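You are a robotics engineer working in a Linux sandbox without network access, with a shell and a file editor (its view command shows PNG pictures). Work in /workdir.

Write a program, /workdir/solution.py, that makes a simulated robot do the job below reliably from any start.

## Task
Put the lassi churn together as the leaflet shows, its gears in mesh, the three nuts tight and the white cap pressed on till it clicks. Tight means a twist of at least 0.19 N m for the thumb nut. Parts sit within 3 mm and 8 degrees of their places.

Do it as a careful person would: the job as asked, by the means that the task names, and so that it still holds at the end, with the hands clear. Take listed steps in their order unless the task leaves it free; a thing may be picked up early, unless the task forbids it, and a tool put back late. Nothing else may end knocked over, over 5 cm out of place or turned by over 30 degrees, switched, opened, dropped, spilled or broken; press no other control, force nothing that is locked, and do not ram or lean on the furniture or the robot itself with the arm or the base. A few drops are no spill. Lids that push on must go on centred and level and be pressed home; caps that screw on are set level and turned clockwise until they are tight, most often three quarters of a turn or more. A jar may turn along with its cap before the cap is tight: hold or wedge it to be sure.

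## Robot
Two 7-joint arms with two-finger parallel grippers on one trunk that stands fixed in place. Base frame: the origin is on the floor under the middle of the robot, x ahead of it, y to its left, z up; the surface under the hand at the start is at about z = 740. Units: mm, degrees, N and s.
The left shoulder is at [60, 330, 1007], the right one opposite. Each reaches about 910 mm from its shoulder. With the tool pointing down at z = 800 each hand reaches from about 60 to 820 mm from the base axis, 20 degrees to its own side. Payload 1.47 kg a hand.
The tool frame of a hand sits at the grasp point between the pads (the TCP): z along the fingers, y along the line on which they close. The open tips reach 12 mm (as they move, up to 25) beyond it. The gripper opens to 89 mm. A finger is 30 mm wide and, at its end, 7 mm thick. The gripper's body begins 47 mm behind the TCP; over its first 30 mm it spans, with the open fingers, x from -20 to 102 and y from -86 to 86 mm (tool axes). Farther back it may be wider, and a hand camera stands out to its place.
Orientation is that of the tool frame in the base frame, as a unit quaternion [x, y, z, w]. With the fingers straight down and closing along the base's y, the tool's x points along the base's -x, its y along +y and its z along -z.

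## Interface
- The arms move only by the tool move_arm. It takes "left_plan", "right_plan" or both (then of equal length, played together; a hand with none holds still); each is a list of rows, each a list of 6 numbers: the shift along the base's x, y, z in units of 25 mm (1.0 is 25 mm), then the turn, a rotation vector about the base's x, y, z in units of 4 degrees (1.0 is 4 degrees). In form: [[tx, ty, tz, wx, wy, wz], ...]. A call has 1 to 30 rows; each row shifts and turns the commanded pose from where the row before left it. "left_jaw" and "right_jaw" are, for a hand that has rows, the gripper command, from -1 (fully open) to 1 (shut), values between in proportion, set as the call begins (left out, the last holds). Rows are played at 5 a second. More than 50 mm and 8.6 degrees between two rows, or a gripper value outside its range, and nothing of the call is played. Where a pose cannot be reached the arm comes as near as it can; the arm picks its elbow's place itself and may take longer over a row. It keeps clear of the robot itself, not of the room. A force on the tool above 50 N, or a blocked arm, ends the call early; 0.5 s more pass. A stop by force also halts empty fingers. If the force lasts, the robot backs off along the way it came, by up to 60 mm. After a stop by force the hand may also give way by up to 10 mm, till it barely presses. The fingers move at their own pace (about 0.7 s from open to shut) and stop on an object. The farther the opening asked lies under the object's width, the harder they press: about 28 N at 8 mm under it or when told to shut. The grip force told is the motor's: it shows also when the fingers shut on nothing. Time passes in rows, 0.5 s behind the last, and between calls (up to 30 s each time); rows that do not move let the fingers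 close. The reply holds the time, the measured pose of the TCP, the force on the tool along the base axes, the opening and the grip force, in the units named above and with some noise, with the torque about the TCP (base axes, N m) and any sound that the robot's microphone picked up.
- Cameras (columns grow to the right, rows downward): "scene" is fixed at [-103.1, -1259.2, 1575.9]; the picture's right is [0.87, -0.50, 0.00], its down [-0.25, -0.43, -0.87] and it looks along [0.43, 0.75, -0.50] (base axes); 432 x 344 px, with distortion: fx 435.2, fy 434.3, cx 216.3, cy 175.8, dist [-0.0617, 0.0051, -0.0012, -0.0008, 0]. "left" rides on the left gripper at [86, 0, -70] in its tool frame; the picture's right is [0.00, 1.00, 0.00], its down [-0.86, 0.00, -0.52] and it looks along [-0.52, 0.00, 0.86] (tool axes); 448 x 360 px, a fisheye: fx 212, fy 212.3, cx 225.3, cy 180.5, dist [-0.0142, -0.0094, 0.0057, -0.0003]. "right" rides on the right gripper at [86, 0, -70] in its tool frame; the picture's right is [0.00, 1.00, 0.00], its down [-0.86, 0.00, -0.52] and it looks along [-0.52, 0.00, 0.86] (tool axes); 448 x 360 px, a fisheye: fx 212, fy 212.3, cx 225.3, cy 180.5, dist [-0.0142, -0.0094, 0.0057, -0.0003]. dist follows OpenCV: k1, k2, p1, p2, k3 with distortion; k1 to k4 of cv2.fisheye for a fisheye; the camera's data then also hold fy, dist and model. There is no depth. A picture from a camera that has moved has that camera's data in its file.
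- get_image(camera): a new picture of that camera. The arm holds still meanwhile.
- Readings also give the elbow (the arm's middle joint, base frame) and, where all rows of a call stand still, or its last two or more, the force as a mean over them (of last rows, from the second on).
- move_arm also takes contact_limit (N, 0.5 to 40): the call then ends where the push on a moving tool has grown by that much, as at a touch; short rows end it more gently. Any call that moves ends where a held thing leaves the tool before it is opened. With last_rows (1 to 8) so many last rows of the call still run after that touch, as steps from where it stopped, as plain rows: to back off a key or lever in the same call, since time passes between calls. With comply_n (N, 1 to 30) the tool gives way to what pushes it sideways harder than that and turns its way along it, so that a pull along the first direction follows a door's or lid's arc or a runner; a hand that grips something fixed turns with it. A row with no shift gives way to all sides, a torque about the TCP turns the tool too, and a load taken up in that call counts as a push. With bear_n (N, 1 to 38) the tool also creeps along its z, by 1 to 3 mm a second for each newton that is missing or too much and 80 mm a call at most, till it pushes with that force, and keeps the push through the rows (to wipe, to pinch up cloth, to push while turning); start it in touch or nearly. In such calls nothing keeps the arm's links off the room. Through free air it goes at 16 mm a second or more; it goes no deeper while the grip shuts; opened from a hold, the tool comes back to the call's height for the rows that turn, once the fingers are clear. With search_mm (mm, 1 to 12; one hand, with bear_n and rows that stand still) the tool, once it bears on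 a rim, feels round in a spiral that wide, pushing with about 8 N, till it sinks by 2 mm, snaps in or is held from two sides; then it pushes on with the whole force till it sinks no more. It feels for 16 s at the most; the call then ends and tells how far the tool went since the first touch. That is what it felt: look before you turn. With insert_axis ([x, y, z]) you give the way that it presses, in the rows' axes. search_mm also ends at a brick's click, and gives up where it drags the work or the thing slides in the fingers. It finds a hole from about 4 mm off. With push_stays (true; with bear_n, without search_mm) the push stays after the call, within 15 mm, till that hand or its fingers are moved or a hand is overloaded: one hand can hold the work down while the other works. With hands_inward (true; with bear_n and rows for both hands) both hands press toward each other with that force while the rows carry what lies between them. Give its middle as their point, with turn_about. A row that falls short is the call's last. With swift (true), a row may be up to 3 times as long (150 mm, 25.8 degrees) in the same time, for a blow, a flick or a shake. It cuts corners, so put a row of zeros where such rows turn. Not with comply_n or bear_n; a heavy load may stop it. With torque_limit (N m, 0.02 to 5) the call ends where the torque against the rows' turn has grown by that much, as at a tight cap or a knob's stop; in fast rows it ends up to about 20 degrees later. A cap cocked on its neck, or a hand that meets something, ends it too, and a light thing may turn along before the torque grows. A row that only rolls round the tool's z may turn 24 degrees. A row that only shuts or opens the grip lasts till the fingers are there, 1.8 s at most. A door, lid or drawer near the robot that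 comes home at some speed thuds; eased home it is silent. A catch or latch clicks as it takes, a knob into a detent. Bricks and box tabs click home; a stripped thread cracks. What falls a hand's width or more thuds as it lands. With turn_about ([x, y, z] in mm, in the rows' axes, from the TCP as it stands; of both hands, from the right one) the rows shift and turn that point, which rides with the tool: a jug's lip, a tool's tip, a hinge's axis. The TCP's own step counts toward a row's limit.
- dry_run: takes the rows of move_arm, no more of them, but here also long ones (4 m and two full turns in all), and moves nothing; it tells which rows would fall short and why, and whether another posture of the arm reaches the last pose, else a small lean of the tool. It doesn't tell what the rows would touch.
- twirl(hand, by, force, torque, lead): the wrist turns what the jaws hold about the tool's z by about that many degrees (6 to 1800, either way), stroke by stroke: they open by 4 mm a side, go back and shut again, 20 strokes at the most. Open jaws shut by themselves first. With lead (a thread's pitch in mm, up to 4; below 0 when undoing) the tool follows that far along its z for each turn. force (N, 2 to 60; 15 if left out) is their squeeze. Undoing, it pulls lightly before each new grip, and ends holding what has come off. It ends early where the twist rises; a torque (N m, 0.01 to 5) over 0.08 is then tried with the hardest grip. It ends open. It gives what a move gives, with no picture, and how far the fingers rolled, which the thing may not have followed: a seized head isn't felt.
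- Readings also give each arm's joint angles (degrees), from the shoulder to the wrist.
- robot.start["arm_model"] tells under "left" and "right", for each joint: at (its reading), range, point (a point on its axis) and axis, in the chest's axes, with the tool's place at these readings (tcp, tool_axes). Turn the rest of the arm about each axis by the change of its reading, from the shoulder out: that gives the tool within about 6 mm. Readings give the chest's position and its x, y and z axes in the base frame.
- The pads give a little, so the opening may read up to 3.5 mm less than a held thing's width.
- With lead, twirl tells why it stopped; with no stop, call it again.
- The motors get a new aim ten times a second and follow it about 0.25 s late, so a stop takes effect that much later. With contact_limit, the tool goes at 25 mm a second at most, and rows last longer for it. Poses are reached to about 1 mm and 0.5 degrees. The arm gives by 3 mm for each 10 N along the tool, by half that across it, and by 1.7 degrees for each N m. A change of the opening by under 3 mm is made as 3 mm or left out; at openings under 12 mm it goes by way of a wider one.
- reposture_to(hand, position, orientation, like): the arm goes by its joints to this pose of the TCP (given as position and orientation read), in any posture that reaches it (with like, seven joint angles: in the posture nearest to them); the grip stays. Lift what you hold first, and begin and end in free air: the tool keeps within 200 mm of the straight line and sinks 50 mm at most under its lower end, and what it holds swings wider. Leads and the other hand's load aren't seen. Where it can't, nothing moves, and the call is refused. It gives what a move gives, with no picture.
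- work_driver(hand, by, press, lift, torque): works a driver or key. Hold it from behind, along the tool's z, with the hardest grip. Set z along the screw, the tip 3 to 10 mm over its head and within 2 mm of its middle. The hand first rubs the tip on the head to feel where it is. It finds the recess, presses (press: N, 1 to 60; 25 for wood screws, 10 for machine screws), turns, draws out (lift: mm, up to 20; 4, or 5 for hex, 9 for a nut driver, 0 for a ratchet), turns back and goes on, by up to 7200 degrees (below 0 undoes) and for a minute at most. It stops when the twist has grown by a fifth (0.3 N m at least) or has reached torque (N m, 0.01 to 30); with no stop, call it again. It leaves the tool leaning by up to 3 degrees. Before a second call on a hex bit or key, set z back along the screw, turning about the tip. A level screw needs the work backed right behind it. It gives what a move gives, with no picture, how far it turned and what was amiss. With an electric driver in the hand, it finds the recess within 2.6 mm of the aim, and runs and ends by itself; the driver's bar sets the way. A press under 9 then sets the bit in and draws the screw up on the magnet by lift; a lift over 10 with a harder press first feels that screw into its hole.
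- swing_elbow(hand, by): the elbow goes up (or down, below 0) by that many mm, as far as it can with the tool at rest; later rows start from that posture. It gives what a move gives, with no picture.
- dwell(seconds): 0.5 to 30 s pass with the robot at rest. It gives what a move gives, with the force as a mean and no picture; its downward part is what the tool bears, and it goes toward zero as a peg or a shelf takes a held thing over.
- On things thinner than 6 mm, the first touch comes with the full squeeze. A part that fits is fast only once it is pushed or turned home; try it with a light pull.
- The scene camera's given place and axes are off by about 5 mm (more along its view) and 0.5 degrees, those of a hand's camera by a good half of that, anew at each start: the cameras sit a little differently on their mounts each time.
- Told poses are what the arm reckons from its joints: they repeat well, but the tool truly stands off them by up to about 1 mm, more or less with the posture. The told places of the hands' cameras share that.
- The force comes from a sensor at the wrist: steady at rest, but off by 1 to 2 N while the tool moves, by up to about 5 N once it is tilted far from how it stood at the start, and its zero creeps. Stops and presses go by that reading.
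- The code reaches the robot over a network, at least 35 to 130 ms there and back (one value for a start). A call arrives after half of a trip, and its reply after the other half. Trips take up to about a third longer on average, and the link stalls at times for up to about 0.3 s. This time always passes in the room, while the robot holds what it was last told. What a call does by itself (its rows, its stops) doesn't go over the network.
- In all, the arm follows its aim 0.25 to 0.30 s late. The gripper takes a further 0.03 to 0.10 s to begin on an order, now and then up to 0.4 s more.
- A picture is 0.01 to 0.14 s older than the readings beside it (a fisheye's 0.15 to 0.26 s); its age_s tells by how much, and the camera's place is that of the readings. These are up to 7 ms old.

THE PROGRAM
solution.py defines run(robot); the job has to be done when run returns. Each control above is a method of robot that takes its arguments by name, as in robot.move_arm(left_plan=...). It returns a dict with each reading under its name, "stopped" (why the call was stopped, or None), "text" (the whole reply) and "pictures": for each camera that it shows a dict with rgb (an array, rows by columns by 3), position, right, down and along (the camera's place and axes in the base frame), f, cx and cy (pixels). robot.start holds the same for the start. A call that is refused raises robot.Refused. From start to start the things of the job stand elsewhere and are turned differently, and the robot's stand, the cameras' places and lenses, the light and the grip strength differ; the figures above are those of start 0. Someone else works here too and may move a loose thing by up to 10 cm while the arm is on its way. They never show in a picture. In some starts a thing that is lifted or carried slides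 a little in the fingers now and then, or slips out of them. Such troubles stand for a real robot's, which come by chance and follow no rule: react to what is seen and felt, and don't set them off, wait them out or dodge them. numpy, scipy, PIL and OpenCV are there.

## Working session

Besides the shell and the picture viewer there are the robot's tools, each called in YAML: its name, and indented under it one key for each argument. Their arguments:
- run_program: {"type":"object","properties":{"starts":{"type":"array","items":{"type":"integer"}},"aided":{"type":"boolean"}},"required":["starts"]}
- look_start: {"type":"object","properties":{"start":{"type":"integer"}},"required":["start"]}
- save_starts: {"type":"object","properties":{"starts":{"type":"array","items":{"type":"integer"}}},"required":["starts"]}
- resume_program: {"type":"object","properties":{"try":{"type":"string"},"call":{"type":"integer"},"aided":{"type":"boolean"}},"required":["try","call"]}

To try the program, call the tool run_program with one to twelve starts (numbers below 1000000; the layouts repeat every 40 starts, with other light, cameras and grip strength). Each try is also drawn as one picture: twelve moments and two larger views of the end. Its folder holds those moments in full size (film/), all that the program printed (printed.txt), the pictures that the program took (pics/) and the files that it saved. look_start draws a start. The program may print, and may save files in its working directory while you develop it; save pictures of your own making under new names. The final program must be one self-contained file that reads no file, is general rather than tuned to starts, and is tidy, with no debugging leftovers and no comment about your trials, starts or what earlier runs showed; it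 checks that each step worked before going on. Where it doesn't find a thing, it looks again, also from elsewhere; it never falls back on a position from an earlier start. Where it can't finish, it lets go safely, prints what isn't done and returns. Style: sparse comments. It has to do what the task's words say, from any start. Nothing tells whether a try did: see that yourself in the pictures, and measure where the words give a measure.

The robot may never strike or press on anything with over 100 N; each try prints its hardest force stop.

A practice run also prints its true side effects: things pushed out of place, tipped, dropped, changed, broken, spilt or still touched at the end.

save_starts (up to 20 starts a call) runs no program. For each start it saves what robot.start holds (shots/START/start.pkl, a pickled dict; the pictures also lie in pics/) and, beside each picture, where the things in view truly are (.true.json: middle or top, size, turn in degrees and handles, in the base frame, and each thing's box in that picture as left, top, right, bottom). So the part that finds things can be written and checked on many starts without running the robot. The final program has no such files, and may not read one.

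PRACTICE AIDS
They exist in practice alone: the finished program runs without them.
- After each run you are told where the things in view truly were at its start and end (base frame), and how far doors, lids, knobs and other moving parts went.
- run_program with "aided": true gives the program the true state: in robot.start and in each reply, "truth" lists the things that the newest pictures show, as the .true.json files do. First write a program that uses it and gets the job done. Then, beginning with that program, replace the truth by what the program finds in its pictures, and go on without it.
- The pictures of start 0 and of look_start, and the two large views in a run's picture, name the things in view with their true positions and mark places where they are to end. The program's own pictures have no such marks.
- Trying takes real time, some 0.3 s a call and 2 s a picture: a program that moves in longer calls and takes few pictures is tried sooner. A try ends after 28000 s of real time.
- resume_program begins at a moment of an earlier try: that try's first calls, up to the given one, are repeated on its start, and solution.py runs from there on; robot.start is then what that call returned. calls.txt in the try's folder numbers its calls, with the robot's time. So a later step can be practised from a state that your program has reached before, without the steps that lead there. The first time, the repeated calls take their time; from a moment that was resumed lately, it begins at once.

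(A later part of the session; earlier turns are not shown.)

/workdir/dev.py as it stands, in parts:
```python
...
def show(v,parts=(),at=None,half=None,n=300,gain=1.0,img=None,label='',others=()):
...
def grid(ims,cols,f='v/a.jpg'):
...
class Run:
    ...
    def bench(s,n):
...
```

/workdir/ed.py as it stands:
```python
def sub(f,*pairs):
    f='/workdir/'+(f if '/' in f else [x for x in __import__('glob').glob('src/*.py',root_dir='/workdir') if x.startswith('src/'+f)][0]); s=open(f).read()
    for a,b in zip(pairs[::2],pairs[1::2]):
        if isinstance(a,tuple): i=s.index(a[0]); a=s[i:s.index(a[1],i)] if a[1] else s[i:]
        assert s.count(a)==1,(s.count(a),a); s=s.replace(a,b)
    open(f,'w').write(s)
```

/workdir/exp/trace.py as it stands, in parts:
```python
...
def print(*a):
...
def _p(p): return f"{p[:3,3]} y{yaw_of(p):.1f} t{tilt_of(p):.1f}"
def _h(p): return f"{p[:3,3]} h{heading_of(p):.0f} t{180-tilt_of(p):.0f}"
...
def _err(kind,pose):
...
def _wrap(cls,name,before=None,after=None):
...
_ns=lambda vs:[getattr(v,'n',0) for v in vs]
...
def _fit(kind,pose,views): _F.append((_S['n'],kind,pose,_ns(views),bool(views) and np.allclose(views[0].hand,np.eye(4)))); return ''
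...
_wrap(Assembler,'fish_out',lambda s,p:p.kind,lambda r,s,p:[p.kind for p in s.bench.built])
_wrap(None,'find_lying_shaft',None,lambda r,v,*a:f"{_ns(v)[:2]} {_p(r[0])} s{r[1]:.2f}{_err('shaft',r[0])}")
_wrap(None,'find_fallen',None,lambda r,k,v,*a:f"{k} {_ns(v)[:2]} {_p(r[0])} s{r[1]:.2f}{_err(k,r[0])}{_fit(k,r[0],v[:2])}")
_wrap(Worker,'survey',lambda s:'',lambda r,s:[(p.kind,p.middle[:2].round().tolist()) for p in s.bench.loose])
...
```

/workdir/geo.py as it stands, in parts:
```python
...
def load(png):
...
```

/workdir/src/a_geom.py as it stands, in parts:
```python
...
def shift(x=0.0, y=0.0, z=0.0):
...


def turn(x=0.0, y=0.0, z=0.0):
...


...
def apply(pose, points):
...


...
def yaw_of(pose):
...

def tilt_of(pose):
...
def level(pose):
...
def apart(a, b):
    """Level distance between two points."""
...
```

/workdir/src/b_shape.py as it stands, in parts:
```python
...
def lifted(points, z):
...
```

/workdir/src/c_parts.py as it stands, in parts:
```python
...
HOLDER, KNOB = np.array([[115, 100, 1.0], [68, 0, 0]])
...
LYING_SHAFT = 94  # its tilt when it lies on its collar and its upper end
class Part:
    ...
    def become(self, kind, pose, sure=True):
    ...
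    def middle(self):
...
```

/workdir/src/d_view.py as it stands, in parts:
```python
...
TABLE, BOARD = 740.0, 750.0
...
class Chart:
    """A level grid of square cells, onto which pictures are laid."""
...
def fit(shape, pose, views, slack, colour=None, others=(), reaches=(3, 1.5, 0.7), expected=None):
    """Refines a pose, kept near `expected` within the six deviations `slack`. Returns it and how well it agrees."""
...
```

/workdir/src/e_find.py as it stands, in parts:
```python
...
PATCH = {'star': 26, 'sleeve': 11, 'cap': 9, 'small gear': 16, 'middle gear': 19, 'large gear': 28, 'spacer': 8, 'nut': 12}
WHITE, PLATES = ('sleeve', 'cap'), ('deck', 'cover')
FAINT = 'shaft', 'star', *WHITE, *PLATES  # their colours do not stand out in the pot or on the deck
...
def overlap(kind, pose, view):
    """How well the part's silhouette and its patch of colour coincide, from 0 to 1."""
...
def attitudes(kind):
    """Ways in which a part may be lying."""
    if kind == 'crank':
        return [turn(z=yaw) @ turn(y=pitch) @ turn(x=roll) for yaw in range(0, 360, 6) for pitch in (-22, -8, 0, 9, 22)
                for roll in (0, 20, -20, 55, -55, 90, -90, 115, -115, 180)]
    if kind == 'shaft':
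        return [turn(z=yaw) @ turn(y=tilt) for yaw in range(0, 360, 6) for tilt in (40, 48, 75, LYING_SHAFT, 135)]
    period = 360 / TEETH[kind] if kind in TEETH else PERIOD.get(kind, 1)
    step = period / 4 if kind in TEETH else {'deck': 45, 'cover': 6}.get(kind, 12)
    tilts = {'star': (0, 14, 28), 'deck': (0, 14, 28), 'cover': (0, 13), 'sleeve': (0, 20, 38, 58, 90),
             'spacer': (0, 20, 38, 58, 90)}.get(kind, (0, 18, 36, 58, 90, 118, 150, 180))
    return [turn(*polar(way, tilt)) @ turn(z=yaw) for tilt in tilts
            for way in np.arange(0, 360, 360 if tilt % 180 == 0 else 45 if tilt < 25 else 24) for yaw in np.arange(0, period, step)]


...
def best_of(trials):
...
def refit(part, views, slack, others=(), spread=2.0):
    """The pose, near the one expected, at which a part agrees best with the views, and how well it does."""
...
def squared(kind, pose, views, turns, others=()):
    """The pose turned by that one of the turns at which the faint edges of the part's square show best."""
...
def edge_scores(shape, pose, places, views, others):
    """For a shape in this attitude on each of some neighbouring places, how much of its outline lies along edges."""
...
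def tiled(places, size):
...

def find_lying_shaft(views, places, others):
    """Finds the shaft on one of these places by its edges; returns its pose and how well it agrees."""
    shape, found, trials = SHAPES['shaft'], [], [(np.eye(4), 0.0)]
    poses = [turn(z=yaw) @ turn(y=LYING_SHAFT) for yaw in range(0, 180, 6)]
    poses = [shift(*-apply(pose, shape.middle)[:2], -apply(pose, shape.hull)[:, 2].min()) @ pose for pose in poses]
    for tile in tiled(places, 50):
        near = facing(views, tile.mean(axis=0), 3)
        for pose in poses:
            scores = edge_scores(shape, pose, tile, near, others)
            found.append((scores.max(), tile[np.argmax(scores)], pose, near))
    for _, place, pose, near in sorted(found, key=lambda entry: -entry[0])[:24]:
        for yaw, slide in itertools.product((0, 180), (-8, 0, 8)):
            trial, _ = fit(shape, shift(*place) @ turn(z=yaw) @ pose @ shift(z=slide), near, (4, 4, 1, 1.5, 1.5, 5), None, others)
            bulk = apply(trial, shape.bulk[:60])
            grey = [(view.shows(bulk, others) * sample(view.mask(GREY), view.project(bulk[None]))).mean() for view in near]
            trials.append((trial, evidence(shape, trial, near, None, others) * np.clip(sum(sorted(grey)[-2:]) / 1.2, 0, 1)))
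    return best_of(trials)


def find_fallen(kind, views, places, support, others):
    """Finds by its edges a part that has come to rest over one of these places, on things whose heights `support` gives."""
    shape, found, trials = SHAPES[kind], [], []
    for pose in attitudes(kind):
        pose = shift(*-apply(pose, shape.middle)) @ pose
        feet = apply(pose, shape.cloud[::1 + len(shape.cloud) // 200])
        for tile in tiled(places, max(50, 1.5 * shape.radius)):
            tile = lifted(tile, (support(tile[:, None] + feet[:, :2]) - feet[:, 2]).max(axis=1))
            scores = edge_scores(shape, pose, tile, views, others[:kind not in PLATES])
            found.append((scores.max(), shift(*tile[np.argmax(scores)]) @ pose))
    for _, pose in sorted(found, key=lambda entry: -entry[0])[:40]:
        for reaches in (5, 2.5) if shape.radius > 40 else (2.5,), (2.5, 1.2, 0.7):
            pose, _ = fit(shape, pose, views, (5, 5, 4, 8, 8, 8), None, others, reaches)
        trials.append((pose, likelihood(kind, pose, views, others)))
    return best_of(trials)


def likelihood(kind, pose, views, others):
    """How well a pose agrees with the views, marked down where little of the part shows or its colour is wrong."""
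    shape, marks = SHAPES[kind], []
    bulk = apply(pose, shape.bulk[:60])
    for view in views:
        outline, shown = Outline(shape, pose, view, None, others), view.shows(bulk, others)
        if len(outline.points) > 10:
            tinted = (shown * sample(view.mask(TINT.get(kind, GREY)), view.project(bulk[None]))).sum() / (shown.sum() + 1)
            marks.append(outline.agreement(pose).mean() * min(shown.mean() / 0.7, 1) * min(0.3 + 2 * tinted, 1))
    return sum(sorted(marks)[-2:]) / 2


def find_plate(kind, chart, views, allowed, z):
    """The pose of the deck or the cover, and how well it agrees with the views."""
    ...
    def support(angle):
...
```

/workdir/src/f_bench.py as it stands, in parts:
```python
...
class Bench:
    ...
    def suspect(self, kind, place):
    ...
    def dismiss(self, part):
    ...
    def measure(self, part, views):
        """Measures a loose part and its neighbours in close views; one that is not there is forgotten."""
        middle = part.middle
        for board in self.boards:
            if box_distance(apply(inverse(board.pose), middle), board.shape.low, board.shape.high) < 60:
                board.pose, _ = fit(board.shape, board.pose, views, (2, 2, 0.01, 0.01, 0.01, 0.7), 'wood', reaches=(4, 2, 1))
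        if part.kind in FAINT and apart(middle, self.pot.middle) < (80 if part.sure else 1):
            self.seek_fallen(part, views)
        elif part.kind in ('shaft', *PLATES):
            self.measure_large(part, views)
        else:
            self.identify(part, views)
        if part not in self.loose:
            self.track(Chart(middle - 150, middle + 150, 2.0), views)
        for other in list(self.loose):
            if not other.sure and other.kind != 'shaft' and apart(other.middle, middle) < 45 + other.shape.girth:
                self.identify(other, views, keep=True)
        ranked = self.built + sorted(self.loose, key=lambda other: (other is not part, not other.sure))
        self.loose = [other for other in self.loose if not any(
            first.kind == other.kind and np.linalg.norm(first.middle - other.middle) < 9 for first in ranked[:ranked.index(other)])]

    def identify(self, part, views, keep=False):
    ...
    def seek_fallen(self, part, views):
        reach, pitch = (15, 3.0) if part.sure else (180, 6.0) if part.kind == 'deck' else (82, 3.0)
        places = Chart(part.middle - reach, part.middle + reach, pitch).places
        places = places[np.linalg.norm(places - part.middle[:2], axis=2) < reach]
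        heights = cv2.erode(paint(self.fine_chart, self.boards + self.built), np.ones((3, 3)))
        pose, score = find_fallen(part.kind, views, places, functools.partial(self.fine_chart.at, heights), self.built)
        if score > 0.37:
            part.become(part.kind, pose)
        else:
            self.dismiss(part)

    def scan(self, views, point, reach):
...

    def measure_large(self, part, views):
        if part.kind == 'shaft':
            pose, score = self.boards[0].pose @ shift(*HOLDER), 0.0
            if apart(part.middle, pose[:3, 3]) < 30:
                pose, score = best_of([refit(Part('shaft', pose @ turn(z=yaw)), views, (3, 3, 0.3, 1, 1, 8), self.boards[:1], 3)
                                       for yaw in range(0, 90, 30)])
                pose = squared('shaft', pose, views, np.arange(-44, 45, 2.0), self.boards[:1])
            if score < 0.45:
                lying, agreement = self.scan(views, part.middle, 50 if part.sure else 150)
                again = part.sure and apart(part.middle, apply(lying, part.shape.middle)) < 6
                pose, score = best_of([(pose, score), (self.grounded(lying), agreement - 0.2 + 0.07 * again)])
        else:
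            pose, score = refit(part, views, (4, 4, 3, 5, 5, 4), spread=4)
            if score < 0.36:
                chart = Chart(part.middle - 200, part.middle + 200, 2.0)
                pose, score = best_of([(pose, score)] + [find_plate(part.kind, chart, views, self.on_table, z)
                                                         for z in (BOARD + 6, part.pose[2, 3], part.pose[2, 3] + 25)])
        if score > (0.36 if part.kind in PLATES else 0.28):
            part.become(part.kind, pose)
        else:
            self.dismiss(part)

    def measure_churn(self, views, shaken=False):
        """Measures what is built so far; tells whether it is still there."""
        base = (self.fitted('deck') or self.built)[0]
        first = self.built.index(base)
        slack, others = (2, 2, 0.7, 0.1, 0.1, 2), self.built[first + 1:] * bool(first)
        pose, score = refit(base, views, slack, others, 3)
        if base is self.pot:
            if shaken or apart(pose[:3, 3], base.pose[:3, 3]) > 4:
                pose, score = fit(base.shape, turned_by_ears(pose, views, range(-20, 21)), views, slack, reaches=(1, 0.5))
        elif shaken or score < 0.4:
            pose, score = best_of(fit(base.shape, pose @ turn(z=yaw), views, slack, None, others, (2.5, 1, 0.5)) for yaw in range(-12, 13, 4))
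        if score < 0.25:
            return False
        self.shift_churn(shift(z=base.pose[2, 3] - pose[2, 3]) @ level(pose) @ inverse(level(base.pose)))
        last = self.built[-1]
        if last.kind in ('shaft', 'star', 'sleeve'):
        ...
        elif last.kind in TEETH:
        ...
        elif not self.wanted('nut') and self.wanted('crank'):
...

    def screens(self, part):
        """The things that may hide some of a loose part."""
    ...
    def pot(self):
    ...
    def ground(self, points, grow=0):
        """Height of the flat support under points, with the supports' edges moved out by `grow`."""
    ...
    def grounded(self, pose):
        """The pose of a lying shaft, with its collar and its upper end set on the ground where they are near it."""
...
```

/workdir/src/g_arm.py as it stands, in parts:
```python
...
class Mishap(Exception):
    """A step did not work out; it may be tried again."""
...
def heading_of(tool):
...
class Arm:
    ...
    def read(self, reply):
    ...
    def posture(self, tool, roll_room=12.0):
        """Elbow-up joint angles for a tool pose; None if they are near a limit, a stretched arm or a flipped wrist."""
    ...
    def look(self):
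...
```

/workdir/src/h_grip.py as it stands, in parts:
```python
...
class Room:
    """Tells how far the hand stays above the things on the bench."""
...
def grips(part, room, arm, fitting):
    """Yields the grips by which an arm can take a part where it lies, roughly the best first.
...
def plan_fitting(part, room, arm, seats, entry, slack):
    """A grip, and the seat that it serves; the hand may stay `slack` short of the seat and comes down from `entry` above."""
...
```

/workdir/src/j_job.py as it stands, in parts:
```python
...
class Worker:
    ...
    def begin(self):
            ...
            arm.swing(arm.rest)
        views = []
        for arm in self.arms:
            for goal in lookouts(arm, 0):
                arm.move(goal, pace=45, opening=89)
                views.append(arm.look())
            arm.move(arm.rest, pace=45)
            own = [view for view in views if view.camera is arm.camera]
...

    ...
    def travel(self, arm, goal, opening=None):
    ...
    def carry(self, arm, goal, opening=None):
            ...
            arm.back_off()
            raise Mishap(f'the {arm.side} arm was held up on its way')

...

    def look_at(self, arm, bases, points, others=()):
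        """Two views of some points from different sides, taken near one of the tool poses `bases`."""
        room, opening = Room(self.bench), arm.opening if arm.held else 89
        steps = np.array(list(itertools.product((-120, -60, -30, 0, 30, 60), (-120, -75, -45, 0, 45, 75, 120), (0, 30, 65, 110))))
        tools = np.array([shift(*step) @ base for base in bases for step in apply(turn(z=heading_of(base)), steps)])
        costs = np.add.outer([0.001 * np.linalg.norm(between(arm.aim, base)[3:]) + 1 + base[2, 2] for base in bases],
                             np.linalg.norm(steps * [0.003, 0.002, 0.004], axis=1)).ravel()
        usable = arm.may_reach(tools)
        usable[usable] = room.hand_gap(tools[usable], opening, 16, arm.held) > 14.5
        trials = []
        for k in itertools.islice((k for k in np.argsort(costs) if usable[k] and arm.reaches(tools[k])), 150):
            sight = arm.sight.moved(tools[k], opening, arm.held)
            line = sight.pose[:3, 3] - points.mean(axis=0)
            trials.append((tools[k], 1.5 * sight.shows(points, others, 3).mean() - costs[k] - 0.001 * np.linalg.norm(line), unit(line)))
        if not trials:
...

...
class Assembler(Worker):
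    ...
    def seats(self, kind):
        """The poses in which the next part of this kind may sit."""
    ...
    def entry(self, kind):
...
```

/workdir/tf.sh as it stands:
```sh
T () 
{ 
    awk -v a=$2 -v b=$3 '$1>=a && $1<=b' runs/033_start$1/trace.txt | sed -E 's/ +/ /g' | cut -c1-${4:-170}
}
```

```bash
cd /workdir; . ./tf.sh; echo ---16; T 16 55 70 200; T 16 176 192 200; T 16 352 400 200 | grep -v find_plate; T 16 1025 1040 200; sed -n 1,169p src/g_arm.py
```

```text
---16
 56 101 lower => -0.4 at [ 660.3 -169.5 853.7] h91 t0 F[-0.4 0.2 -0.3]
 57 103 take => w7.9 F[-0.1 -0.1 0. ] grip 26.2
 59 104 refit => HELD shaft [59] d[ 0.6 -0.6 -0. -0. 0. 0.5] s0.61 ERR[ 1.2 0.3 -0.7] y0.1 T0
 65 113 PRINT shaft: the right arm was held up on its way
 65 113 set_down [ 660.7 -168.8 751.3] y0.6 t0.5 tool [ 660.3 -169.5 854.1] h91 t0
 69 120 lower => 0.3 at [ 660.5 -169.5 854.4] h91 t1 F[-0.4 0.1 -0.8]
 187 290 find_plate => deck [606.6 312.1 760.8] y-87.9 t0.1 s0.63
 187 290 find_plate => cover [389. 433.4 754.2] y-171.1 t12.5 s0.50
 187 290 find_lying_shaft => [152, 156] [ 555.4 -122.1 748.5] y172.4 t94.7 s0.38 ERR[-153.4 48.4 -56.5] y-4.6 T0
 187 290 survey => [('star', [758.0, -272.0]), ('star', [744.0, -384.0]), ('small gear', [464.0, -178.0]), ('middle gear', [526.0, -154.0]), ('large gear', [564.0, -362.0]), ('spacer', [464.0, -318.0]
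 187 290 PRINT shaft: the churn has been moved
 356 566 refit => deck [356] d[-0. -1. 0.1 0. -0. 0. ] s0.66 ERR[-0.6 -0.8 -1.1] y0.0 T0
 358 569 lower => 0.8 at [578. 357.8 786.8] h-148 t0 F[ 0.4 0.5 -0.5]
 359 571 take => w31.0 F[ 0.5 0.3 -0.5] grip 26.0
 361 572 refit => HELD deck [361] d[ 0.1 0.5 -0.1 -0.1 0. 0. ] s0.63 ERR[-0.1 -1.4 -1.2] y0.0 T0
 363 575 > move_arm {} stopped in row 5 (left hand): the held thing left the tool
 364 577 PRINT deck: the deck slipped out of the fingers
 371 584 refit => deck [368, 371] d[ 4.2 0.3 -1.9 0.5 -0.9 -0.9] s0.15 ERR[ 17.7 -41.1 -14.9] y71.1 T1
 377 593 refit => deck [374, 377] d[ 0.2 0. -0.1 -0. 0.1 -0.1] s0.66 ERR[ 0.5 -0.7 -1.2] y0.0 T1
 377 593 locate => deck real 1128
 377 593 take left deck [538.2 357.2 787.6] h-132 t1 skew -0 hold [-48. -28. 25.1] h-60 t0 w30.6 o46.6
 382 599 refit => deck [382] d[-0.2 0. 0. 0. 0. -0. ] s0.65 ERR[ 0.3 -0.7 -1.1] y-0.0 T1
 384 602 lower => 0.0 at [537.9 357.3 787.7] h-132 t1 F[ 0.5 0.5 -0.6]
 385 604 take => w31.0 F[ 0.8 0.2 -0.5] grip 25.7
 387 604 refit => HELD deck [387] d[-0.4 0.1 0.1 0.1 -0. 0.2] s0.63 ERR[ 0.3 -0.9 -1. ] y-0.0 T1
 389 607 > move_arm {} stopped in row 1 (left hand): the held thing left the tool
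 390 609 PRINT deck: the deck slipped out of the fingers
 397 616 refit => deck [394, 397] d[ 0.6 1.3 2.7 -1.9 0.4 -0.5] s0.18 ERR[ 1.7 -0.3 -10.3] y71.5 T1
 397 616 locate => deck real 1163
 397 616 take left deck [537.7 358.4 787.8] h-132 t1 skew -0 hold [-48. -28. 25.1] h-60 t0 w30.6 o46.6
1028 1658 refit => cap [1028] d[-1.1 -0. 0. 0. -0. -0.1] s0.51 ov0.82
1030 1660 lower => 0.2 at [ 527. -267.3 777.7] h41 t0 F[ 0.1 0.5 -0.1]
1031 1662 take => w17.6 F[ 0.3 0.8 -0.3] grip 25.4
1033 1663 refit => HELD cap [1033] d[-0. 0. 0. 0. -0. 0.] s0.44
1034 1664 PRINT cap: the right arm finds no way
1034 1664 set_down [ 560. -324. 749.9] y-19.4 t0.0 tool [ 560. -324. 777.4] h41 t0
1036 1668 lower => 0.2 at [ 560.3 -324.4 777.6] h41 t0 F[0.2 0.7 0.2]
# ---------------------------------------------------------------- the arms

WRIST = np.array([0, 0, -247.0])


class Mishap(Exception):
    """A step did not work out; it may be tried again."""


class Slip(Mishap):
    """The part has left the fingers."""


def pointing(heading, pitch=0.0):
    """Tool orientation with the fingers down and the camera looking along the heading; pitch lowers the camera."""
    return turn(z=heading) @ turn(y=180 - pitch)


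def heading_of(tool):
    return yaw_of(tool @ turn(y=180))


class Arm:
    def __init__(self, robot, side):
        self.robot, self.side = robot, side
        self.camera = Camera()
        model = robot.start['arm_model'][side]
        chest = shift(*robot.start['chest position'])
        chest[:3, :3] = Rotation.from_matrix(np.transpose(robot.start['chest axes'])).as_matrix()
        self.pivots, self.axes = apply(chest, model['point']), unit(np.array(model['axis']) @ chest[:3, :3].T)
        self.model_joints, self.limits = np.array(model['at']), np.array(model['range'])
        self.model_tool = chest @ shift(*model['tcp'])
        self.model_tool[:3, :3] = chest[:3, :3] @ Rotation.from_matrix(np.transpose(model['tool_axes'])).as_matrix()
        self.shoulder = self.pivots[1]
        self.clicked = False
        self.read(robot.start)
        self.aim = self.pose
        self.held = None  # a part whose pose is given in the tool's frame
        self.grip = self.origin = None  # how and where it was taken
        self.clarity = 0.0  # how well it showed in the fingers then
        self.barred = []  # tool poses that it has failed to get to, or to take a part at
        self.failed_at = np.eye(4)
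        self.sight = View(robot.start['pictures'][side], self.camera, self.pose, self.opening)
        outside = np.sign(self.shoulder[1])
        self.rest = shift(330, 520 * outside, 1020) @ pointing(-90 * outside)

    def read(self, reply):
        side = self.side
        self.pose = shift(*reply[side + '_position'])
        self.pose[:3, :3] = Rotation.from_quat(reply[side + '_orientation']).as_matrix()
        self.opening, self.joints = reply[side + '_gripper_width'], np.array(reply[side + '_joint angles'])
        self.clicked |= any(sound in reply['text'] for sound in ('snap', 'click'))
        self.stopped = reply['stopped']
        return self.stopped

    def forward(self, joints):
        """Tool pose, and each joint's pivot and axis, at these joint angles."""
        chain, pivots, axes = np.eye(4), [], []
        for pivot, axis, angle in zip(self.pivots, self.axes, joints - self.model_joints):
            pivots.append(apply(chain, pivot))
            axes.append(chain[:3, :3] @ axis)
            link = turn(*axis * angle)
            link[:3, 3] = pivot - link[:3, :3] @ pivot
            chain = chain @ link
        return chain @ self.model_tool, np.array(pivots), np.array(axes)

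    def may_reach(self, tools):
        """Whether the wrist would be within the arm's length, and clear of the other arm's base."""
        wrists = apply_each(tools, WRIST[None])[..., 0, :]
        clear = np.linalg.norm(wrists[..., :2] - self.shoulder[:2] * [1, -1], axis=-1) > 250
        return clear & (np.linalg.norm(wrists - self.shoulder, axis=-1) < 735)

    def posture(self, tool, roll_room=12.0):
        """Elbow-up joint angles for a tool pose; None if they are near a limit, a stretched arm or a flipped wrist."""
        if not self.may_reach(tool):
            return None
        outward = bearing(apply(tool, WRIST) - self.shoulder)
        sense = np.sign(self.axes[0, 2])
        joints = np.array([sense * outward, 25, 0, 100, 0, 55, sense * (180 - (heading_of(tool) - outward) % 360)])
        for _ in range(16):
            reached, pivots, axes = self.forward(joints)
            error = between(reached, tool) / [5, 5, 5, 1, 1, 1]
            if np.linalg.norm(error) < 0.1:
                joints[6] = wrap(joints[6])
                easy = 20 < joints[3] < 171 and 14 < joints[5] < 160 and abs(joints[4]) < 120
                return joints if easy and abs(joints[6]) < self.limits[6, 1] - roll_room else None
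            slopes = np.r_[np.radians(np.cross(axes, reached[:3, 3] - pivots).T) / 5, axes.T]
            slopes[:, 2] = 0
            step = slopes.T @ np.linalg.solve(slopes @ slopes.T + 1e-4 * np.eye(6), error)
            joints = joints + step * min(1, 25 / abs(step).max())
        return None

    def reaches(self, *tools):
        if any(np.linalg.norm(between(tool, other)) < 32 for tool in tools for other in self.barred):
            return False
        return all(self.posture(tool) is not None for tool in tools)

    def bar(self, tool):
        self.barred = self.barred[-3:] + [tool]

    def play(self, steps, opening=None, **options):
        """Runs rows given in mm and degrees; tells why they were stopped, if they were."""
        order = {self.side + '_plan': (np.array(steps, float) / [25, 25, 25, 4, 4, 4]).tolist()}
        if opening is not None:
            order[self.side + '_jaw'] = float(np.clip(1 - opening / 44.5, -1, 1))
        start = self.aim
        self.read(self.robot.move_arm(**order, **options))
        for step in steps:
            self.aim = nudged(self.aim, np.array(step, float))
        if 'bear_n' in options or self.stopped and 'contact_limit' not in options:
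            self.aim = self.pose
        elif self.stopped:
            way = between(start, self.aim)
            self.aim = nudged(start, way * (between(start, self.pose) @ way) / (way @ way + 1e-9))
        return self.stopped

    def move(self, *goals, pace=30.0, spin=8.0, rest=0, **options):
        """Goes straight from pose to pose, `pace` mm and `spin` degrees a row at most."""
        steps = []
        for way in map(between, (self.aim, *goals), goals):
            count = int(np.ceil(max(np.linalg.norm(way[:3]) / pace, np.linalg.norm(way[3:]) / spin) - 1e-3))
            steps += [way / max(count, 1)] * count
        steps += [np.zeros(6)] * max(rest, not steps)
        for first in range(0, len(steps), 30):
            if self.play(steps[first:first + 30], **options):
                break
        return self.stopped

    def rise(self, height, **options):
        return self.move(shift(z=height) @ self.aim, **options)

    def roll(self, angle, spin=23.5, **options):
        """Turns the hand about its own axis; with the fingers down, a positive angle is clockwise."""
        count = int(abs(angle) // spin) + 1
        return self.play([np.r_[0, 0, 0, self.aim[:3, 2] * angle / count]] * count, **options)

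    def roll_room(self):
        """The least and the greatest angle by which the hand can roll."""
        sense = np.sign(self.axes[6] @ self.model_tool[:3, 2])
        return np.sort(sense * (self.limits[6] - self.joints[6])) + [18, -18]

    def swing(self, goal):
        """Goes to a pose by the joints, ending elbow up."""
        joints = self.posture(goal, roll_room=3)
        if joints is None:
            raise Mishap(f'the {self.side} arm cannot reach {goal[:3, 3].round()}')
        try:
            self.read(self.robot.reposture_to(hand=self.side, position=goal[:3, 3].tolist(), like=joints.tolist(),
                                              orientation=Rotation.from_matrix(goal[:3, :3]).as_quat().tolist()))
        except self.robot.Refused:
            return self.move(goal)
        self.aim = self.pose if self.stopped else goal
        return self.stopped

    def back_off(self):
        """Rises a little, and takes aim anew from where the tool really is."""
        self.aim = self.pose
        self.rise(25, pace=10)
        self.swing(shift(z=5) @ self.pose)

    def set_fingers(self, opening):
        self.play(np.zeros((4, 6)), opening)

    def look(self):
        self.play(np.zeros((1, 6)))
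        picture = self.robot.get_image(camera=self.side)['pictures'][self.side]
        return View(picture, self.camera, self.pose, self.opening, self.held)
```

```bash
cd /workdir; sed -n 60,70p runs/033_start16/calls.txt | cut -c1-330; . ./tf.sh; T 16 66 186 170 | grep -vE "find_plate|recognise" | head -40; grep -l "held up" runs/0{29,30,31,32}*/trace.txt; cat > t_tmp.py <<'E'
from dev import *
import os
ims=[]
for s,ns,h in (('34',(188,191,368,371),100),('19',(177,180),100),('30',(181,184),100),('39',(327,330,376,379),100)):
    R=Run('33:'+s)
    for n in ns: ims.append(show(R[n],[],R.bench(n).pot.middle,h,330,1.3,label=f'{s}:{n}'))
grid(ims,4)
E
python t_tmp.py; cat t_shaft.py | head -30
```

```text
60 105.2 s move_arm
61 108.3 s move_arm
62 109.2 s reposture_to
63 110.6 s move_arm
64 111.8 s move_arm
65 112.7 s reposture_to
66 115.5 s move_arm
67 116.4 s reposture_to
68 117.9 s move_arm
69 120.2 s move_arm
70 121.8 s move_arm
 69 120 lower => 0.3 at [ 660.5 -169.5 854.4] h91 t1 F[-0.4 0.1 -0.8]
 80 132 refit => shaft [76, 80] d[ 0.2 0.9 0.6 0.1 -0.4 -0.8] s0.60 ERR[ 0.4 0.1 -0.6] y3.3 T0
 80 132 refit => shaft [76, 80] d[ 0.2 0.9 0.6 0.2 -0.4 -29.3] s0.59 ERR[ 0.3 0.1 -0.5] y4.8 T0
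 80 132 refit => shaft [76, 80] d[ 0.2 0.9 0.6 0. -0.4 28.7] s0.61 ERR[ 0.4 0.1 -0.6] y2.9 T0
 80 132 locate => shaft real 272
 80 132 take right shaft [ 660. -170. 854.2] h91 t0 skew 0 hold [ -0. 0. 102.8] h0 t0 w8 o24
 85 140 refit => shaft [85] d[ 0.2 0.5 -0. 0. 0. -1.7] s0.66 ERR[ 0.6 0.7 -0.6] y3.2 T0
 87 143 lower => 0.2 at [ 660.3 -169.2 854.4] h89 t1 F[-0.4 0.4 0.2]
 88 145 take => w7.9 F[-1. 0.7 0. ] grip 25.7
 90 146 refit => HELD shaft [90] d[ 0.3 -0.4 0. -0. 0. 0.6] s0.61 ERR[ 0.2 0.5 -0.6] y-1.6 T0
 96 156 PRINT shaft: the right arm was held up on its way
 96 156 set_down [ 661.2 -168.9 751.4] y89.0 t0.6 tool [ 660.3 -169.5 854.2] h89 t1
 101 165 lower => 15.0 at [ 659.9 -170. 869.2] h89 t1 F[-0.4 0.8 -0.9]
 112 177 refit => shaft [108, 112] d[ 0.3 1.2 0.4 0.2 -0.5 -1. ] s0.61 ERR[ 0.7 0.5 -0.8] y3.2 T0
 112 177 refit => shaft [108, 112] d[ 0.3 1.1 0.4 0.3 -0.5 -29.3] s0.60 ERR[ 0.6 0.4 -0.8] y4.9 T0
 112 177 refit => shaft [108, 112] d[ 0.3 1.3 0.4 0.1 -0.6 28.4] s0.61 ERR[ 0.7 0.5 -0.7] y2.6 T0
 112 177 locate => shaft real 339
 112 177 take right shaft [ 660.1 -169.8 854. ] h89 t1 skew 0 hold [ -0. 0. 102.8] h0 t0 w8 o24
 117 185 refit => shaft [117] d[ 0.2 0.1 -0. 0. 0. -1.2] s0.66 ERR[ 0.8 0.6 -0.8] y1.3 T0
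 119 187 lower => 0.2 at [ 659.9 -169.4 854.2] h88 t1 F[-0.4 0.2 -0.1]
 120 189 take => w7.9 F[-0.4 0.1 0.3] grip 26.0
 122 190 refit => HELD shaft [122] d[ 0.3 -0.5 -0. -0. 0. 0.5] s0.61 ERR[ 0.7 0.6 -0.8] y1.0 T0
 133 209 refit => pot [129, 133] d[-0.1 -3.1 0.6 0. -0. -0.8] s0.09 ERR[ 91.1 -46.7 0.1] y2.4 T0
 140 216 refit => pot [136, 140] d[ 0.3 -3.2 0.1 0. -0. -0.7] s0.07 ERR[ 91.6 -46.9 -0.4] y2.6 T0
 140 216 set_down [ 660.8 -168.8 751.2] y87.6 t0.7 tool [ 659.9 -169.7 854. ] h88 t1
 145 231 lower => 0.4 at [ 660.2 -169.6 854.4] h88 t1 F[ 0. 0.1 -0.4]
runs/029_start144/trace.txt
runs/030_start28/trace.txt
runs/030_start31/trace.txt
from dev import *
class Rb: start=pickle.load(open('shots/25/start.pkl','rb')); Refused=ValueError
def h(p): return f"{p[:3,3].round()} h{heading_of(p):.0f} t{180-tilt_of(p):.0f}"
rng=np.random.default_rng(int(sys.argv[1]))
for st in [(154,127,128,130,131),(133,135,141,149,152)][int(sys.argv[1])]:
  R=Run(f'29:{st}')
  for k in range(3):
    J=Assembler(Rb()); n=[x['n'] for x in R.D['states'] if x['kind']=='shaft'][1]; J.bench=b=R.bench(n)
    part=[p for p in b.loose if p.kind=='shaft'][0]; o=part.middle
    for _ in range(200):
        xy=o+(b.pot.middle-o)*rng.uniform(0,0.8)+rng.normal(0,40,3)
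        pose=turn(z=rng.uniform(0,360))@turn(y=LYING_SHAFT); pose=shift(*(xy-apply(pose,part.shape.middle))[:2],0)@pose
        pose=shift(z=b.ground(xy)-apply(pose,part.shape.hull)[:,2].min())@pose
        room=Room(b,[part])
        if room.gap(pose,part.shape.cloud,1)>-1: break
    part.pose=pose; J.locate=lambda kind:part; out=[]
    def pick(arm,p,g): out.append(f'pick {arm.side} {p.kind} {h(p.pose@g.approach)} hold {h(g.hold)}'); arm.grip=g; J.cur=p
    def down(arm,goal): out.append(f'down {goal[:3,3].round()}'); J.cur.pose=(b.grounded(goal) if J.cur.kind=="shaft" else goal)
    def fit_(arm,seat): out.append(f'FIT {h(seat@arm.grip.hold)} gap {Room(b,[part]).hand_gap(seat@arm.grip.hold,17,2):.0f}'); J.done=True
    def drag(step): out.append(f'drag {step}'); b.shift_churn(shift(*step))
    J.pick_up,J.set_down,J.fit_held,J.drag_pot,J.inspect,J.done=pick,down,fit_,drag,lambda p:p.become(p.kind,p.pose),False
    t=time.time()
    for _ in range(3):
        if not J.done:
            try: J.install('shaft')
            except Mishap as e: out.append(str(e)); break
    print(st,xy[:2].round(),'pot dist %.0f'%apart(xy,R.bench(n).pot.middle),'%.0fs'%(time.time()-t),' | '.join(out),flush=True)
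```

View /workdir/v/a.jpg

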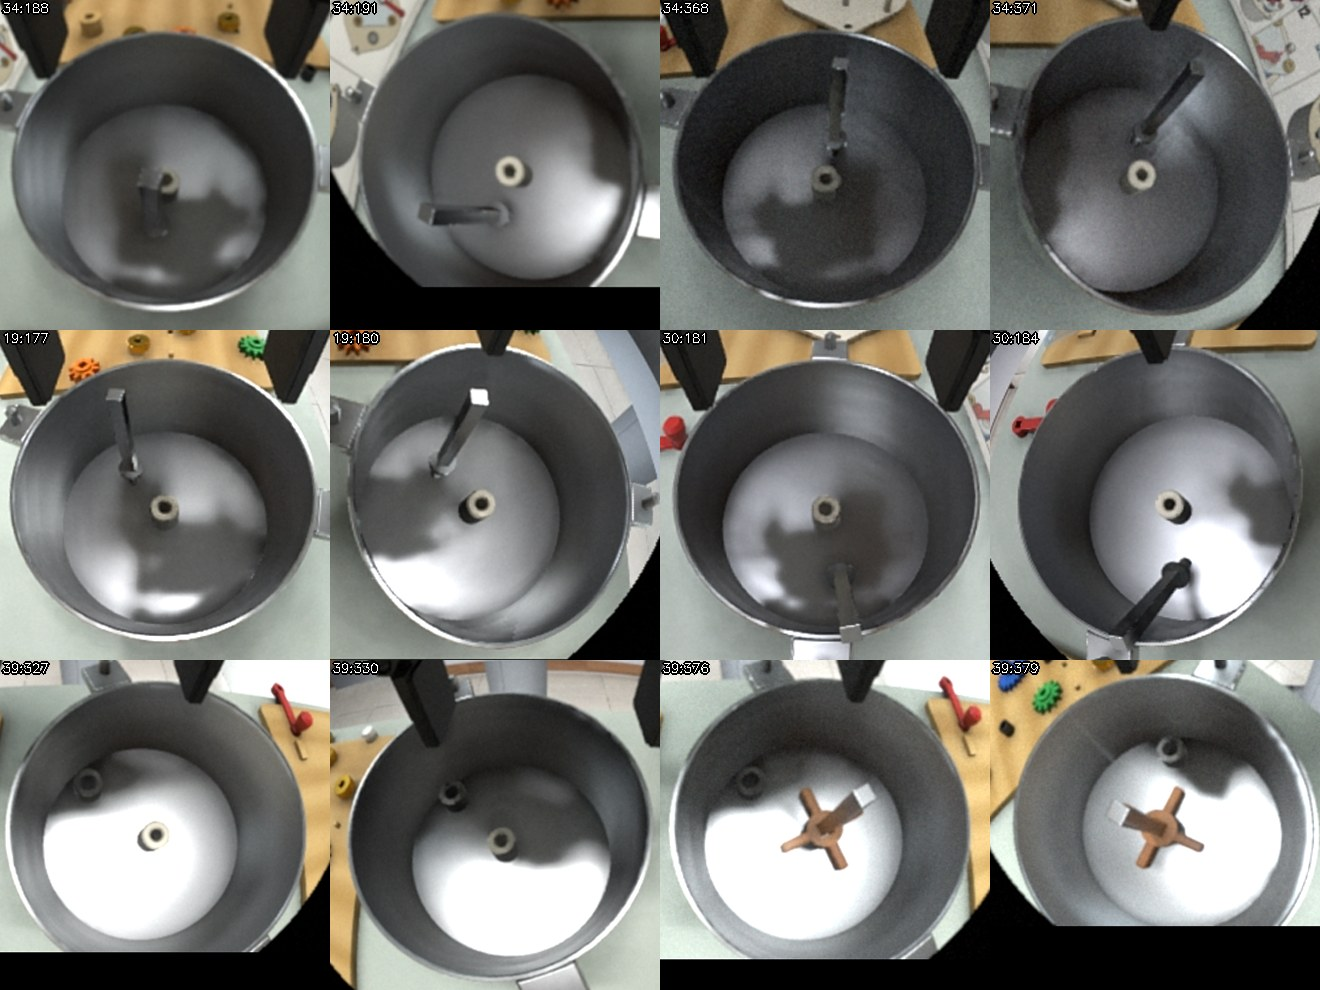

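```bash
cd /workdir; python - <<'E'
from ed import sub
sub('e_','''        return [turn(z=yaw) @ turn(y=tilt) for yaw in range(0, 360, 6) for tilt in (40, 48, 75, LYING_SHAFT, 135)]
''','''        return [turn(z=way) @ turn(y=tilt) for tilt in (0, 9, 18, 26, 34, 42, 50, 75, LYING_SHAFT, 135)
                for way in np.arange(0, 360 if tilt else 90, 270 / np.clip(tilt, 12, 45))]
''',
'''def find_lying_shaft(views, places, others):
    """Finds the shaft on one of these places by its edges;''','''def find_shaft(views, places, others):
    """Finds the shaft, lying or standing on one of these places, by its edges;''',
"    poses = [turn(z=yaw) @ turn(y=LYING_SHAFT) for yaw in range(0, 180, 6)]\n","    poses = [turn(), turn(z=45)] + [turn(z=yaw) @ turn(y=LYING_SHAFT) for yaw in range(0, 180, 6)]\n",
('''def find_fallen(''','''def likelihood('''),
'''def find_fallen(part, views, places, support, others):
    """Finds by its edges a part that has come to rest over one of these places, on things whose heights `support` gives."""
    def set_on(places, attitude):
        attitude = shift(*-apply(attitude, shape.middle)) @ attitude
        feet = apply(attitude, shape.cloud[::1 + len(shape.cloud) // 200])
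        return lifted(places, (support(places[:, None] + feet[:, :2]) - feet[:, 2]).max(axis=1)), attitude

    def settled(pose, slack):
        for reaches in (5, 2.5) if shape.radius > 40 else (2.5,), (2.5, 1.2, 0.7):
            pose, _ = fit(shape, pose, views, slack, None, others, reaches)
        return pose, likelihood(part.kind, pose, views, others)

    shape, found = part.shape, [(1.0, part.pose)] * part.sure
    for attitude, tile in itertools.product(attitudes(part.kind), tiled(places, max(50, 1.5 * shape.radius))):
        middles, attitude = set_on(tile, attitude)
        scores = edge_scores(shape, attitude, middles, views, others[:part.kind not in PLATES])
        found.append((scores.max(), shift(*middles[np.argmax(scores)]) @ attitude))
    pose, score = best_of(settled(pose, (5, 5, 4, 8, 8, 8)) for _, pose in sorted(found, key=lambda entry: -entry[0])[:40])
    (middle,), attitude = set_on(apply(pose, shape.middle)[None, :2], level(pose))
    upright, agreement = settled(shift(*middle) @ attitude, (5, 5, 0.3, 0.1, 0.1, 8))
    return (upright, agreement) if agreement > 0.85 * score else (pose, score)


''')
sub('f_',"find_lying_shaft(","find_shaft(",
'''        pose, score = find_fallen(part.kind, views, places, functools.partial(self.fine_chart.at, heights), self.built)
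        if score > 0.37:
            part.become(part.kind, pose)
        else:
            self.dismiss(part)
''','''        pose, score = find_fallen(part, views, places, functools.partial(self.fine_chart.at, heights), self.built)
        return pose, score > (0.25 if part.sure else 0.39)
''',
'''        if part.kind in FAINT and apart(middle, self.pot.middle) < (80 if part.sure else 1):
            self.seek_fallen(part, views)
        elif part.kind in ('shaft', *PLATES):
            self.measure_large(part, views)
        else:
            self.identify(part, views)
''','''        fallen = part.kind in FAINT and apart(middle, self.pot.middle) < (80 if part.sure else 1)
        if fallen or part.kind in ('shaft', *PLATES):
            pose, there = (self.seek_fallen if fallen else self.measure_shaft if part.kind == 'shaft' else self.measure_plate)(part, views)
            if part.kind == 'shaft' and tilt_of(pose) < 60:
                pose = squared('shaft', pose, views, np.arange(-44, 45, 2.0), self.screens(part))
            part.become(part.kind, pose) if there else self.dismiss(part)
        else:
            self.identify(part, views)
''',
('''    def measure_large(''','''    def measure_churn('''),
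'''    def measure_shaft(self, part, views):
        pose, score = self.boards[0].pose @ shift(*HOLDER), 0.0
        if apart(part.middle, pose[:3, 3]) < 30:
            pose, score = best_of(refit(Part('shaft', pose @ turn(z=yaw)), views, (3, 3, 0.3, 1, 1, 8), self.boards[:1], 3)
                                  for yaw in range(0, 90, 30))
        if score < 0.45:
            astray, agreement = self.scan(views, part.middle, 50 if part.sure else 150)
            again = part.sure and apart(part.middle, apply(astray, part.shape.middle)) < 6
            pose, score = best_of([(pose, score), (self.grounded(astray), agreement - 0.2 + 0.07 * again)])
        return pose, score > 0.28

    def measure_plate(self, part, views):
        pose, score = refit(part, views, (4, 4, 3, 5, 5, 4), spread=4)
        if score < 0.36:
            chart = Chart(part.middle - 200, part.middle + 200, 2.0)
            pose, score = best_of([(pose, score)] + [find_plate(part.kind, chart, views, self.on_table, z)
                                                     for z in (BOARD + 6, part.pose[2, 3], part.pose[2, 3] + 25)])
        return pose, score > 0.36

''',
'''            part.become(part.kind, pose) if there else self.dismiss(part)
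''','''            if there:
                part.become(part.kind, pose)
            else:
                self.dismiss(part)
''')
sub('g_','''def pointing(''','''class HeldUp(Mishap):
    """The arm has not got to a pose."""


def pointing(''')
sub('j_',"raise Mishap(f'the {arm.side} arm was held up on its way')","raise HeldUp(f'the {arm.side} arm was held up on its way')",
'''    def look_at(self, arm, bases, points, others=()):
        """Two views of some points from different sides, taken near one of the tool poses `bases`."""
        room, opening = Room(self.bench), arm.opening if arm.held else 89
''','''    def look_at(self, arm, bases, points, others=()):
        """Two views of some points from different sides, taken near one of the tool poses `bases`."""
        for _ in range(3):
            with contextlib.suppress(HeldUp):
                views = []
                for tool in self.viewpoints(arm, bases, points, others):
                    self.travel(arm, tool, None if arm.held or arm.opening > 87 else 89)
                    views.append(arm.look())
                return views
        raise Mishap(f'the {arm.side} arm keeps being held up')

    def viewpoints(self, arm, bases, points, others):
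        room, opening = Room(self.bench), arm.opening if arm.held else 89
''',
'''        views = []
        for tool in sorted((first, second), key=lambda tool: apart(tool[:3, 3], arm.aim[:3, 3])):
            self.travel(arm, tool, None if arm.opening > opening - 2 else opening)
            views.append(arm.look())
        return views
''','''        return sorted((first, second), key=lambda tool: apart(tool[:3, 3], arm.aim[:3, 3]))
''')
s=open('exp/trace.py').read()
s=s.replace("'find_lying_shaft'","'find_shaft'")
s=s.replace("_wrap(None,'find_fallen',None,lambda r,k,v,*a:f\"{k} {_ns(v)[:2]} {_p(r[0])} s{r[1]:.2f}{_err(k,r[0])}{_fit(k,r[0],v[:2])}\")","_wrap(None,'find_fallen',None,lambda r,p,v,*a:f\"{p.kind} {_ns(v)[:2]} {_p(r[0])} s{r[1]:.2f}{_err(p.kind,r[0])}{_fit(p.kind,r[0],v[:2])}\")\n_wrap(Arm,'bar',lambda a,t:f'PRINT BAR {a.side} goal {_h(t)} pose {_h(a.pose)} joints {a.joints} want {a.posture(t)} stopped {a.stopped}')")
open('exp/trace.py','w').write(s)
E
grep -c "PRINT BAR" exp/trace.py; sed -n '/^def level/,/^$/p;/^def tilt_of/,/^$/p' src/a_geom.py
cat > t_tumble.py <<'E'
from dev import *
class Rb: start=pickle.load(open('shots/25/start.pkl','rb')); Refused=ValueError
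def h(p): return f"{p[:3,3].round()} h{heading_of(p):.0f} t{180-tilt_of(p):.0f}"
POS=(('33:34','shaft',(188,191),(368,371)),('33:19','shaft',(177,180),(248,251)),('33:30','shaft',(181,184),(265,268)),('32:30','shaft',(70,73),(70,73)),('33:39','sleeve',(292,296),(327,330)),('33:22','star',(289,293),(297,300)),('33:39','sleeve',(368,372),(376,379)),('32:16','cap',(1102,1105),(1102,1105)))
for s,kind,*NS in POS[int(sys.argv[1])::2]:
    R=Run(s); b=R.bench(NS[0][0]); b.loose=[p for p in b.loose if p.kind!=kind]
    b.suspect(kind,np.r_[b.pot.middle[:2],b.ground(b.pot.middle)]); part=b.loose[-1]
    for ns in NS:
        V=R[list(ns)]; t=time.time(); b.measure(part,V); p=part.pose
        print(s,kind,part in b.loose,part.middle,f'y{yaw_of(p):.0f} t{tilt_of(p):.0f} L{likelihood(kind,p,V,b.built):.2f} {time.time()-t:.0f}s',[round(float(overlap(kind,p,v)),2) for v in V if kind in PATCH],flush=True)
    Rb.start=pickle.load(open(f'shots/{s[3:]}/start.pkl','rb')); J=Assembler(Rb()); J.bench=b
    if kind in('star','sleeve'): del b.built[1:]
    room=Room(b,[part])
    for arm in J.arms:
        G=list(itertools.islice(grips(part,room,arm,False),20)); F=plan_fitting(part,room,arm,J.seats(kind),J.entry(kind),-5) if kind=='shaft' else None
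        print('    ',arm.side,len(G),G and h(part.pose@G[0].approach),'fit',F and h(part.pose@F[0].approach),'pot',b.pot.middle,flush=True)
E
export OMP_NUM_THREADS=1 OPENBLAS_NUM_THREADS=1; timeout 560 python t_tumble.py 0 > v/pos.txt 2>&1 & timeout 560 python t_tumble.py 1 > v/neg.txt 2>&1; wait; cat v/pos.txt v/neg.txt; sed -n '/^def tip_reach/,/^class /p' src/d_view.py | head -50
```

```text
1
def tilt_of(pose):
    return np.degrees(np.arccos(np.clip(pose[2, 2], -1, 1)))

def level(pose):
    return shift(*pose[:3, 3]) @ turn(z=yaw_of(pose))

33:34 shaft True [638.67  37.77 793.71] y81 t0 L0.39 88s []
33:34 shaft True [638.75  37.95 793.94] y78 t0 L0.53 15s []
     left 20 [639.  38. 801.] h78 t0 fit [639.  38. 848.] h78 t0 pot [631.87   6.84 788.5 ]
     right 20 [639.  38. 801.] h78 t0 fit [639.  38. 848.] h-12 t0 pot [631.87   6.84 788.5 ]
33:30 shaft True [562.34 -46.94 790.9 ] y-84 t25 L0.54 87s []
33:30 shaft True [562.22 -47.04 790.68] y-79 t25 L0.50 13s []
     left 20 [559. -37. 805.] h-80 t11 fit [559. -61. 852.] h-79 t25 pot [553.08  10.26 788.5 ]
     right 20 [559. -37. 805.] h-80 t11 fit [559. -61. 852.] h-79 t25 pot [553.08  10.26 788.5 ]
33:39 sleeve True [515.63   8.8  753.06] y1 t0 L0.55 13s [0.4, 0.33]
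33:39 sleeve True [517.96   8.53 752.99] y-5 t0 L0.26 4s [0.08, 0.08]
     left 0 [] fit None pot [557.47  55.7  788.5 ]
     right 0 [] fit None pot [557.47  55.7  788.5 ]
33:39 sleeve True [515.76   9.04 753.26] y1 t0 L0.54 10s [0.32, 0.39]
33:39 sleeve True [516.23  10.21 752.94] y-2 t0 L0.28 4s [0.01, 0.21]
     left 0 [] fit None pot [557.62  54.42 788.5 ]
     right 0 [] fit None pot [557.62  54.42 788.5 ]
33:19 shaft True [531.12  79.56 794.3 ] y82 t0 L0.58 78s []
33:19 shaft True [531.11  79.78 794.39] y81 t0 L0.55 20s []
     left 20 [521.  81. 801.] h-9 t10 fit [531.  80. 848.] h-9 t0 pot [506.07 110.4  788.5 ]
     right 20 [521.  81. 801.] h-9 t10 fit [531.  80. 848.] h-9 t0 pot [506.07 110.4  788.5 ]
32:30 shaft True [570.11 -30.38 785.81] y-28 t40 L0.53 79s []
32:30 shaft True [570.02 -30.36 784.95] y-29 t40 L0.55 12s []
     left 20 [560. -40. 828.] h118 t25 fit None pot [553.18  10.34 788.5 ]
     right 20 [569. -41. 828.] h-73 t24 fit None pot [553.18  10.34 788.5 ]
33:22 star True [553.97  58.6  751.67] y-8 t0 L0.63 60s [0.44, 0.59]
33:22 star True [552.28  59.28 751.42] y-8 t0 L0.63 15s [0.55, 0.52]
     left 0 [] fit None pot [530.81  97.14 788.5 ]
     right 0 [] fit None pot [530.81  97.14 788.5 ]
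32:16 cap True [567.07 -27.54 857.67] y2 t0 L0.47 13s [0.52, 0.6]
32:16 cap True [567.06 -27.54 857.68] y2 t0 L0.47 3s [0.52, 0.6]
     left 20 [567. -28. 877.] h2 t0 fit None pot [573.9   13.95 788.5 ]
     right 20 [567. -28. 877.] h2 t0 fit None pot [573.9   13.95 788.5 ]
def tip_reach(opening):
    """How far the finger tips stand beyond the TCP."""
    return np.sqrt(55.0 ** 2 - (opening / 2 - 9) ** 2) - 30.0


def finger_boxes(opening):
    tip, inner = tip_reach(opening), opening / 2
    boxes = []
    for thick, start, end in (8, tip - 10, tip), (11, tip - 26, tip - 10), (15, tip - 42, tip - 26), (30, -47, tip - 42):
        boxes.append(((-15, inner, start), (15, inner + thick, end)))
        boxes.append(((-15, -inner - thick, start), (15, -inner, end)))
    return np.array(boxes, float)


def body_boxes(opening):
    """The fingers' links, the body, the wrist, and the camera with its arm and its plug."""
    half = 56 + 0.35 * opening
    return np.array([((-8, -half, -77), (8, -16, -33)), ((-8, 16, -77), (8, half, -33)), ((-23, -55, -77), (28, 55, -47)),
                     ((-36, -55, -150), (38, 55, -77)), ((-48, -48, -290), (48, 48, -150)), ((68, -22, -95), (104, 22, -58)),
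                     ((38, -12, -135), (85, 12, -85)), ((-66, -25, -130), (-36, 25, -82))], float)


def screening_boxes(opening):
    """What of the hand may stand in its camera's view."""
    return np.r_[finger_boxes(opening), body_boxes(opening)[:3] + [[-11, 0, 0], [11, 0, 0]]]


# ---------------------------------------------------------------- pictures

TABLE, BOARD = 740.0, 750.0
# Mean and spread of lightness, warmth and redness, all measured from the table's own.
COLOURS = {
    'table': ((0, 0, 0), (0.17, 0.04, 0.014)), 'wood': ((-0.15, 0.53, 0), (0.2, 0.08, 0.02)),
    'white': ((0.2, 0.04, 0.04), (0.25, 0.05, 0.015)), 'cream': ((0.15, 0.11, 0.03), (0.22, 0.035, 0.014)),
    'steel': ((-0.35, 0, 0.025), (0.25, 0.05, 0.018)), 'black': ((-1.3, 0.12, 0.04), (0.35, 0.16, 0.04)),
    'brown': ((-0.65, 0.68, 0.1), (0.35, 0.13, 0.03)), 'orange': ((-0.6, 1.25, 0.09), (0.4, 0.25, 0.07)),
    'brass': ((-0.6, 1.1, -0.23), (0.5, 0.28, 0.1)), 'red': ((-0.6, 0.85, 0.58), (0.4, 0.25, 0.2)),
    'green': ((-0.6, -0.1, -0.6), (0.4, 0.17, 0.22)), 'blue': ((-0.6, -0.85, 0), (0.4, 0.3, 0.07)),
    'blend': ((-0.2, 0.27, 0.005), (0.3, 0.12, 0.025)), 'glass': ((-0.15, -0.08, 0.025), (0.22, 0.05, 0.018)),
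}


def shades(rgb):
    r, g, b = np.moveaxis(np.log(cv2.GaussianBlur(rgb, (0, 0), 0.6) + 6), 2, 0)
    return np.dstack([(r + g + b) / 3, 0.905 * r - 0.015 * g - 0.89 * b, 0.66 * r - 1.12 * g + 0.46 * b])


def likeness(values, mean, spread):
    return (1 + np.square((values - np.float32(mean)) / np.float32(spread)).sum(axis=-1) / 12) ** -7.5
```

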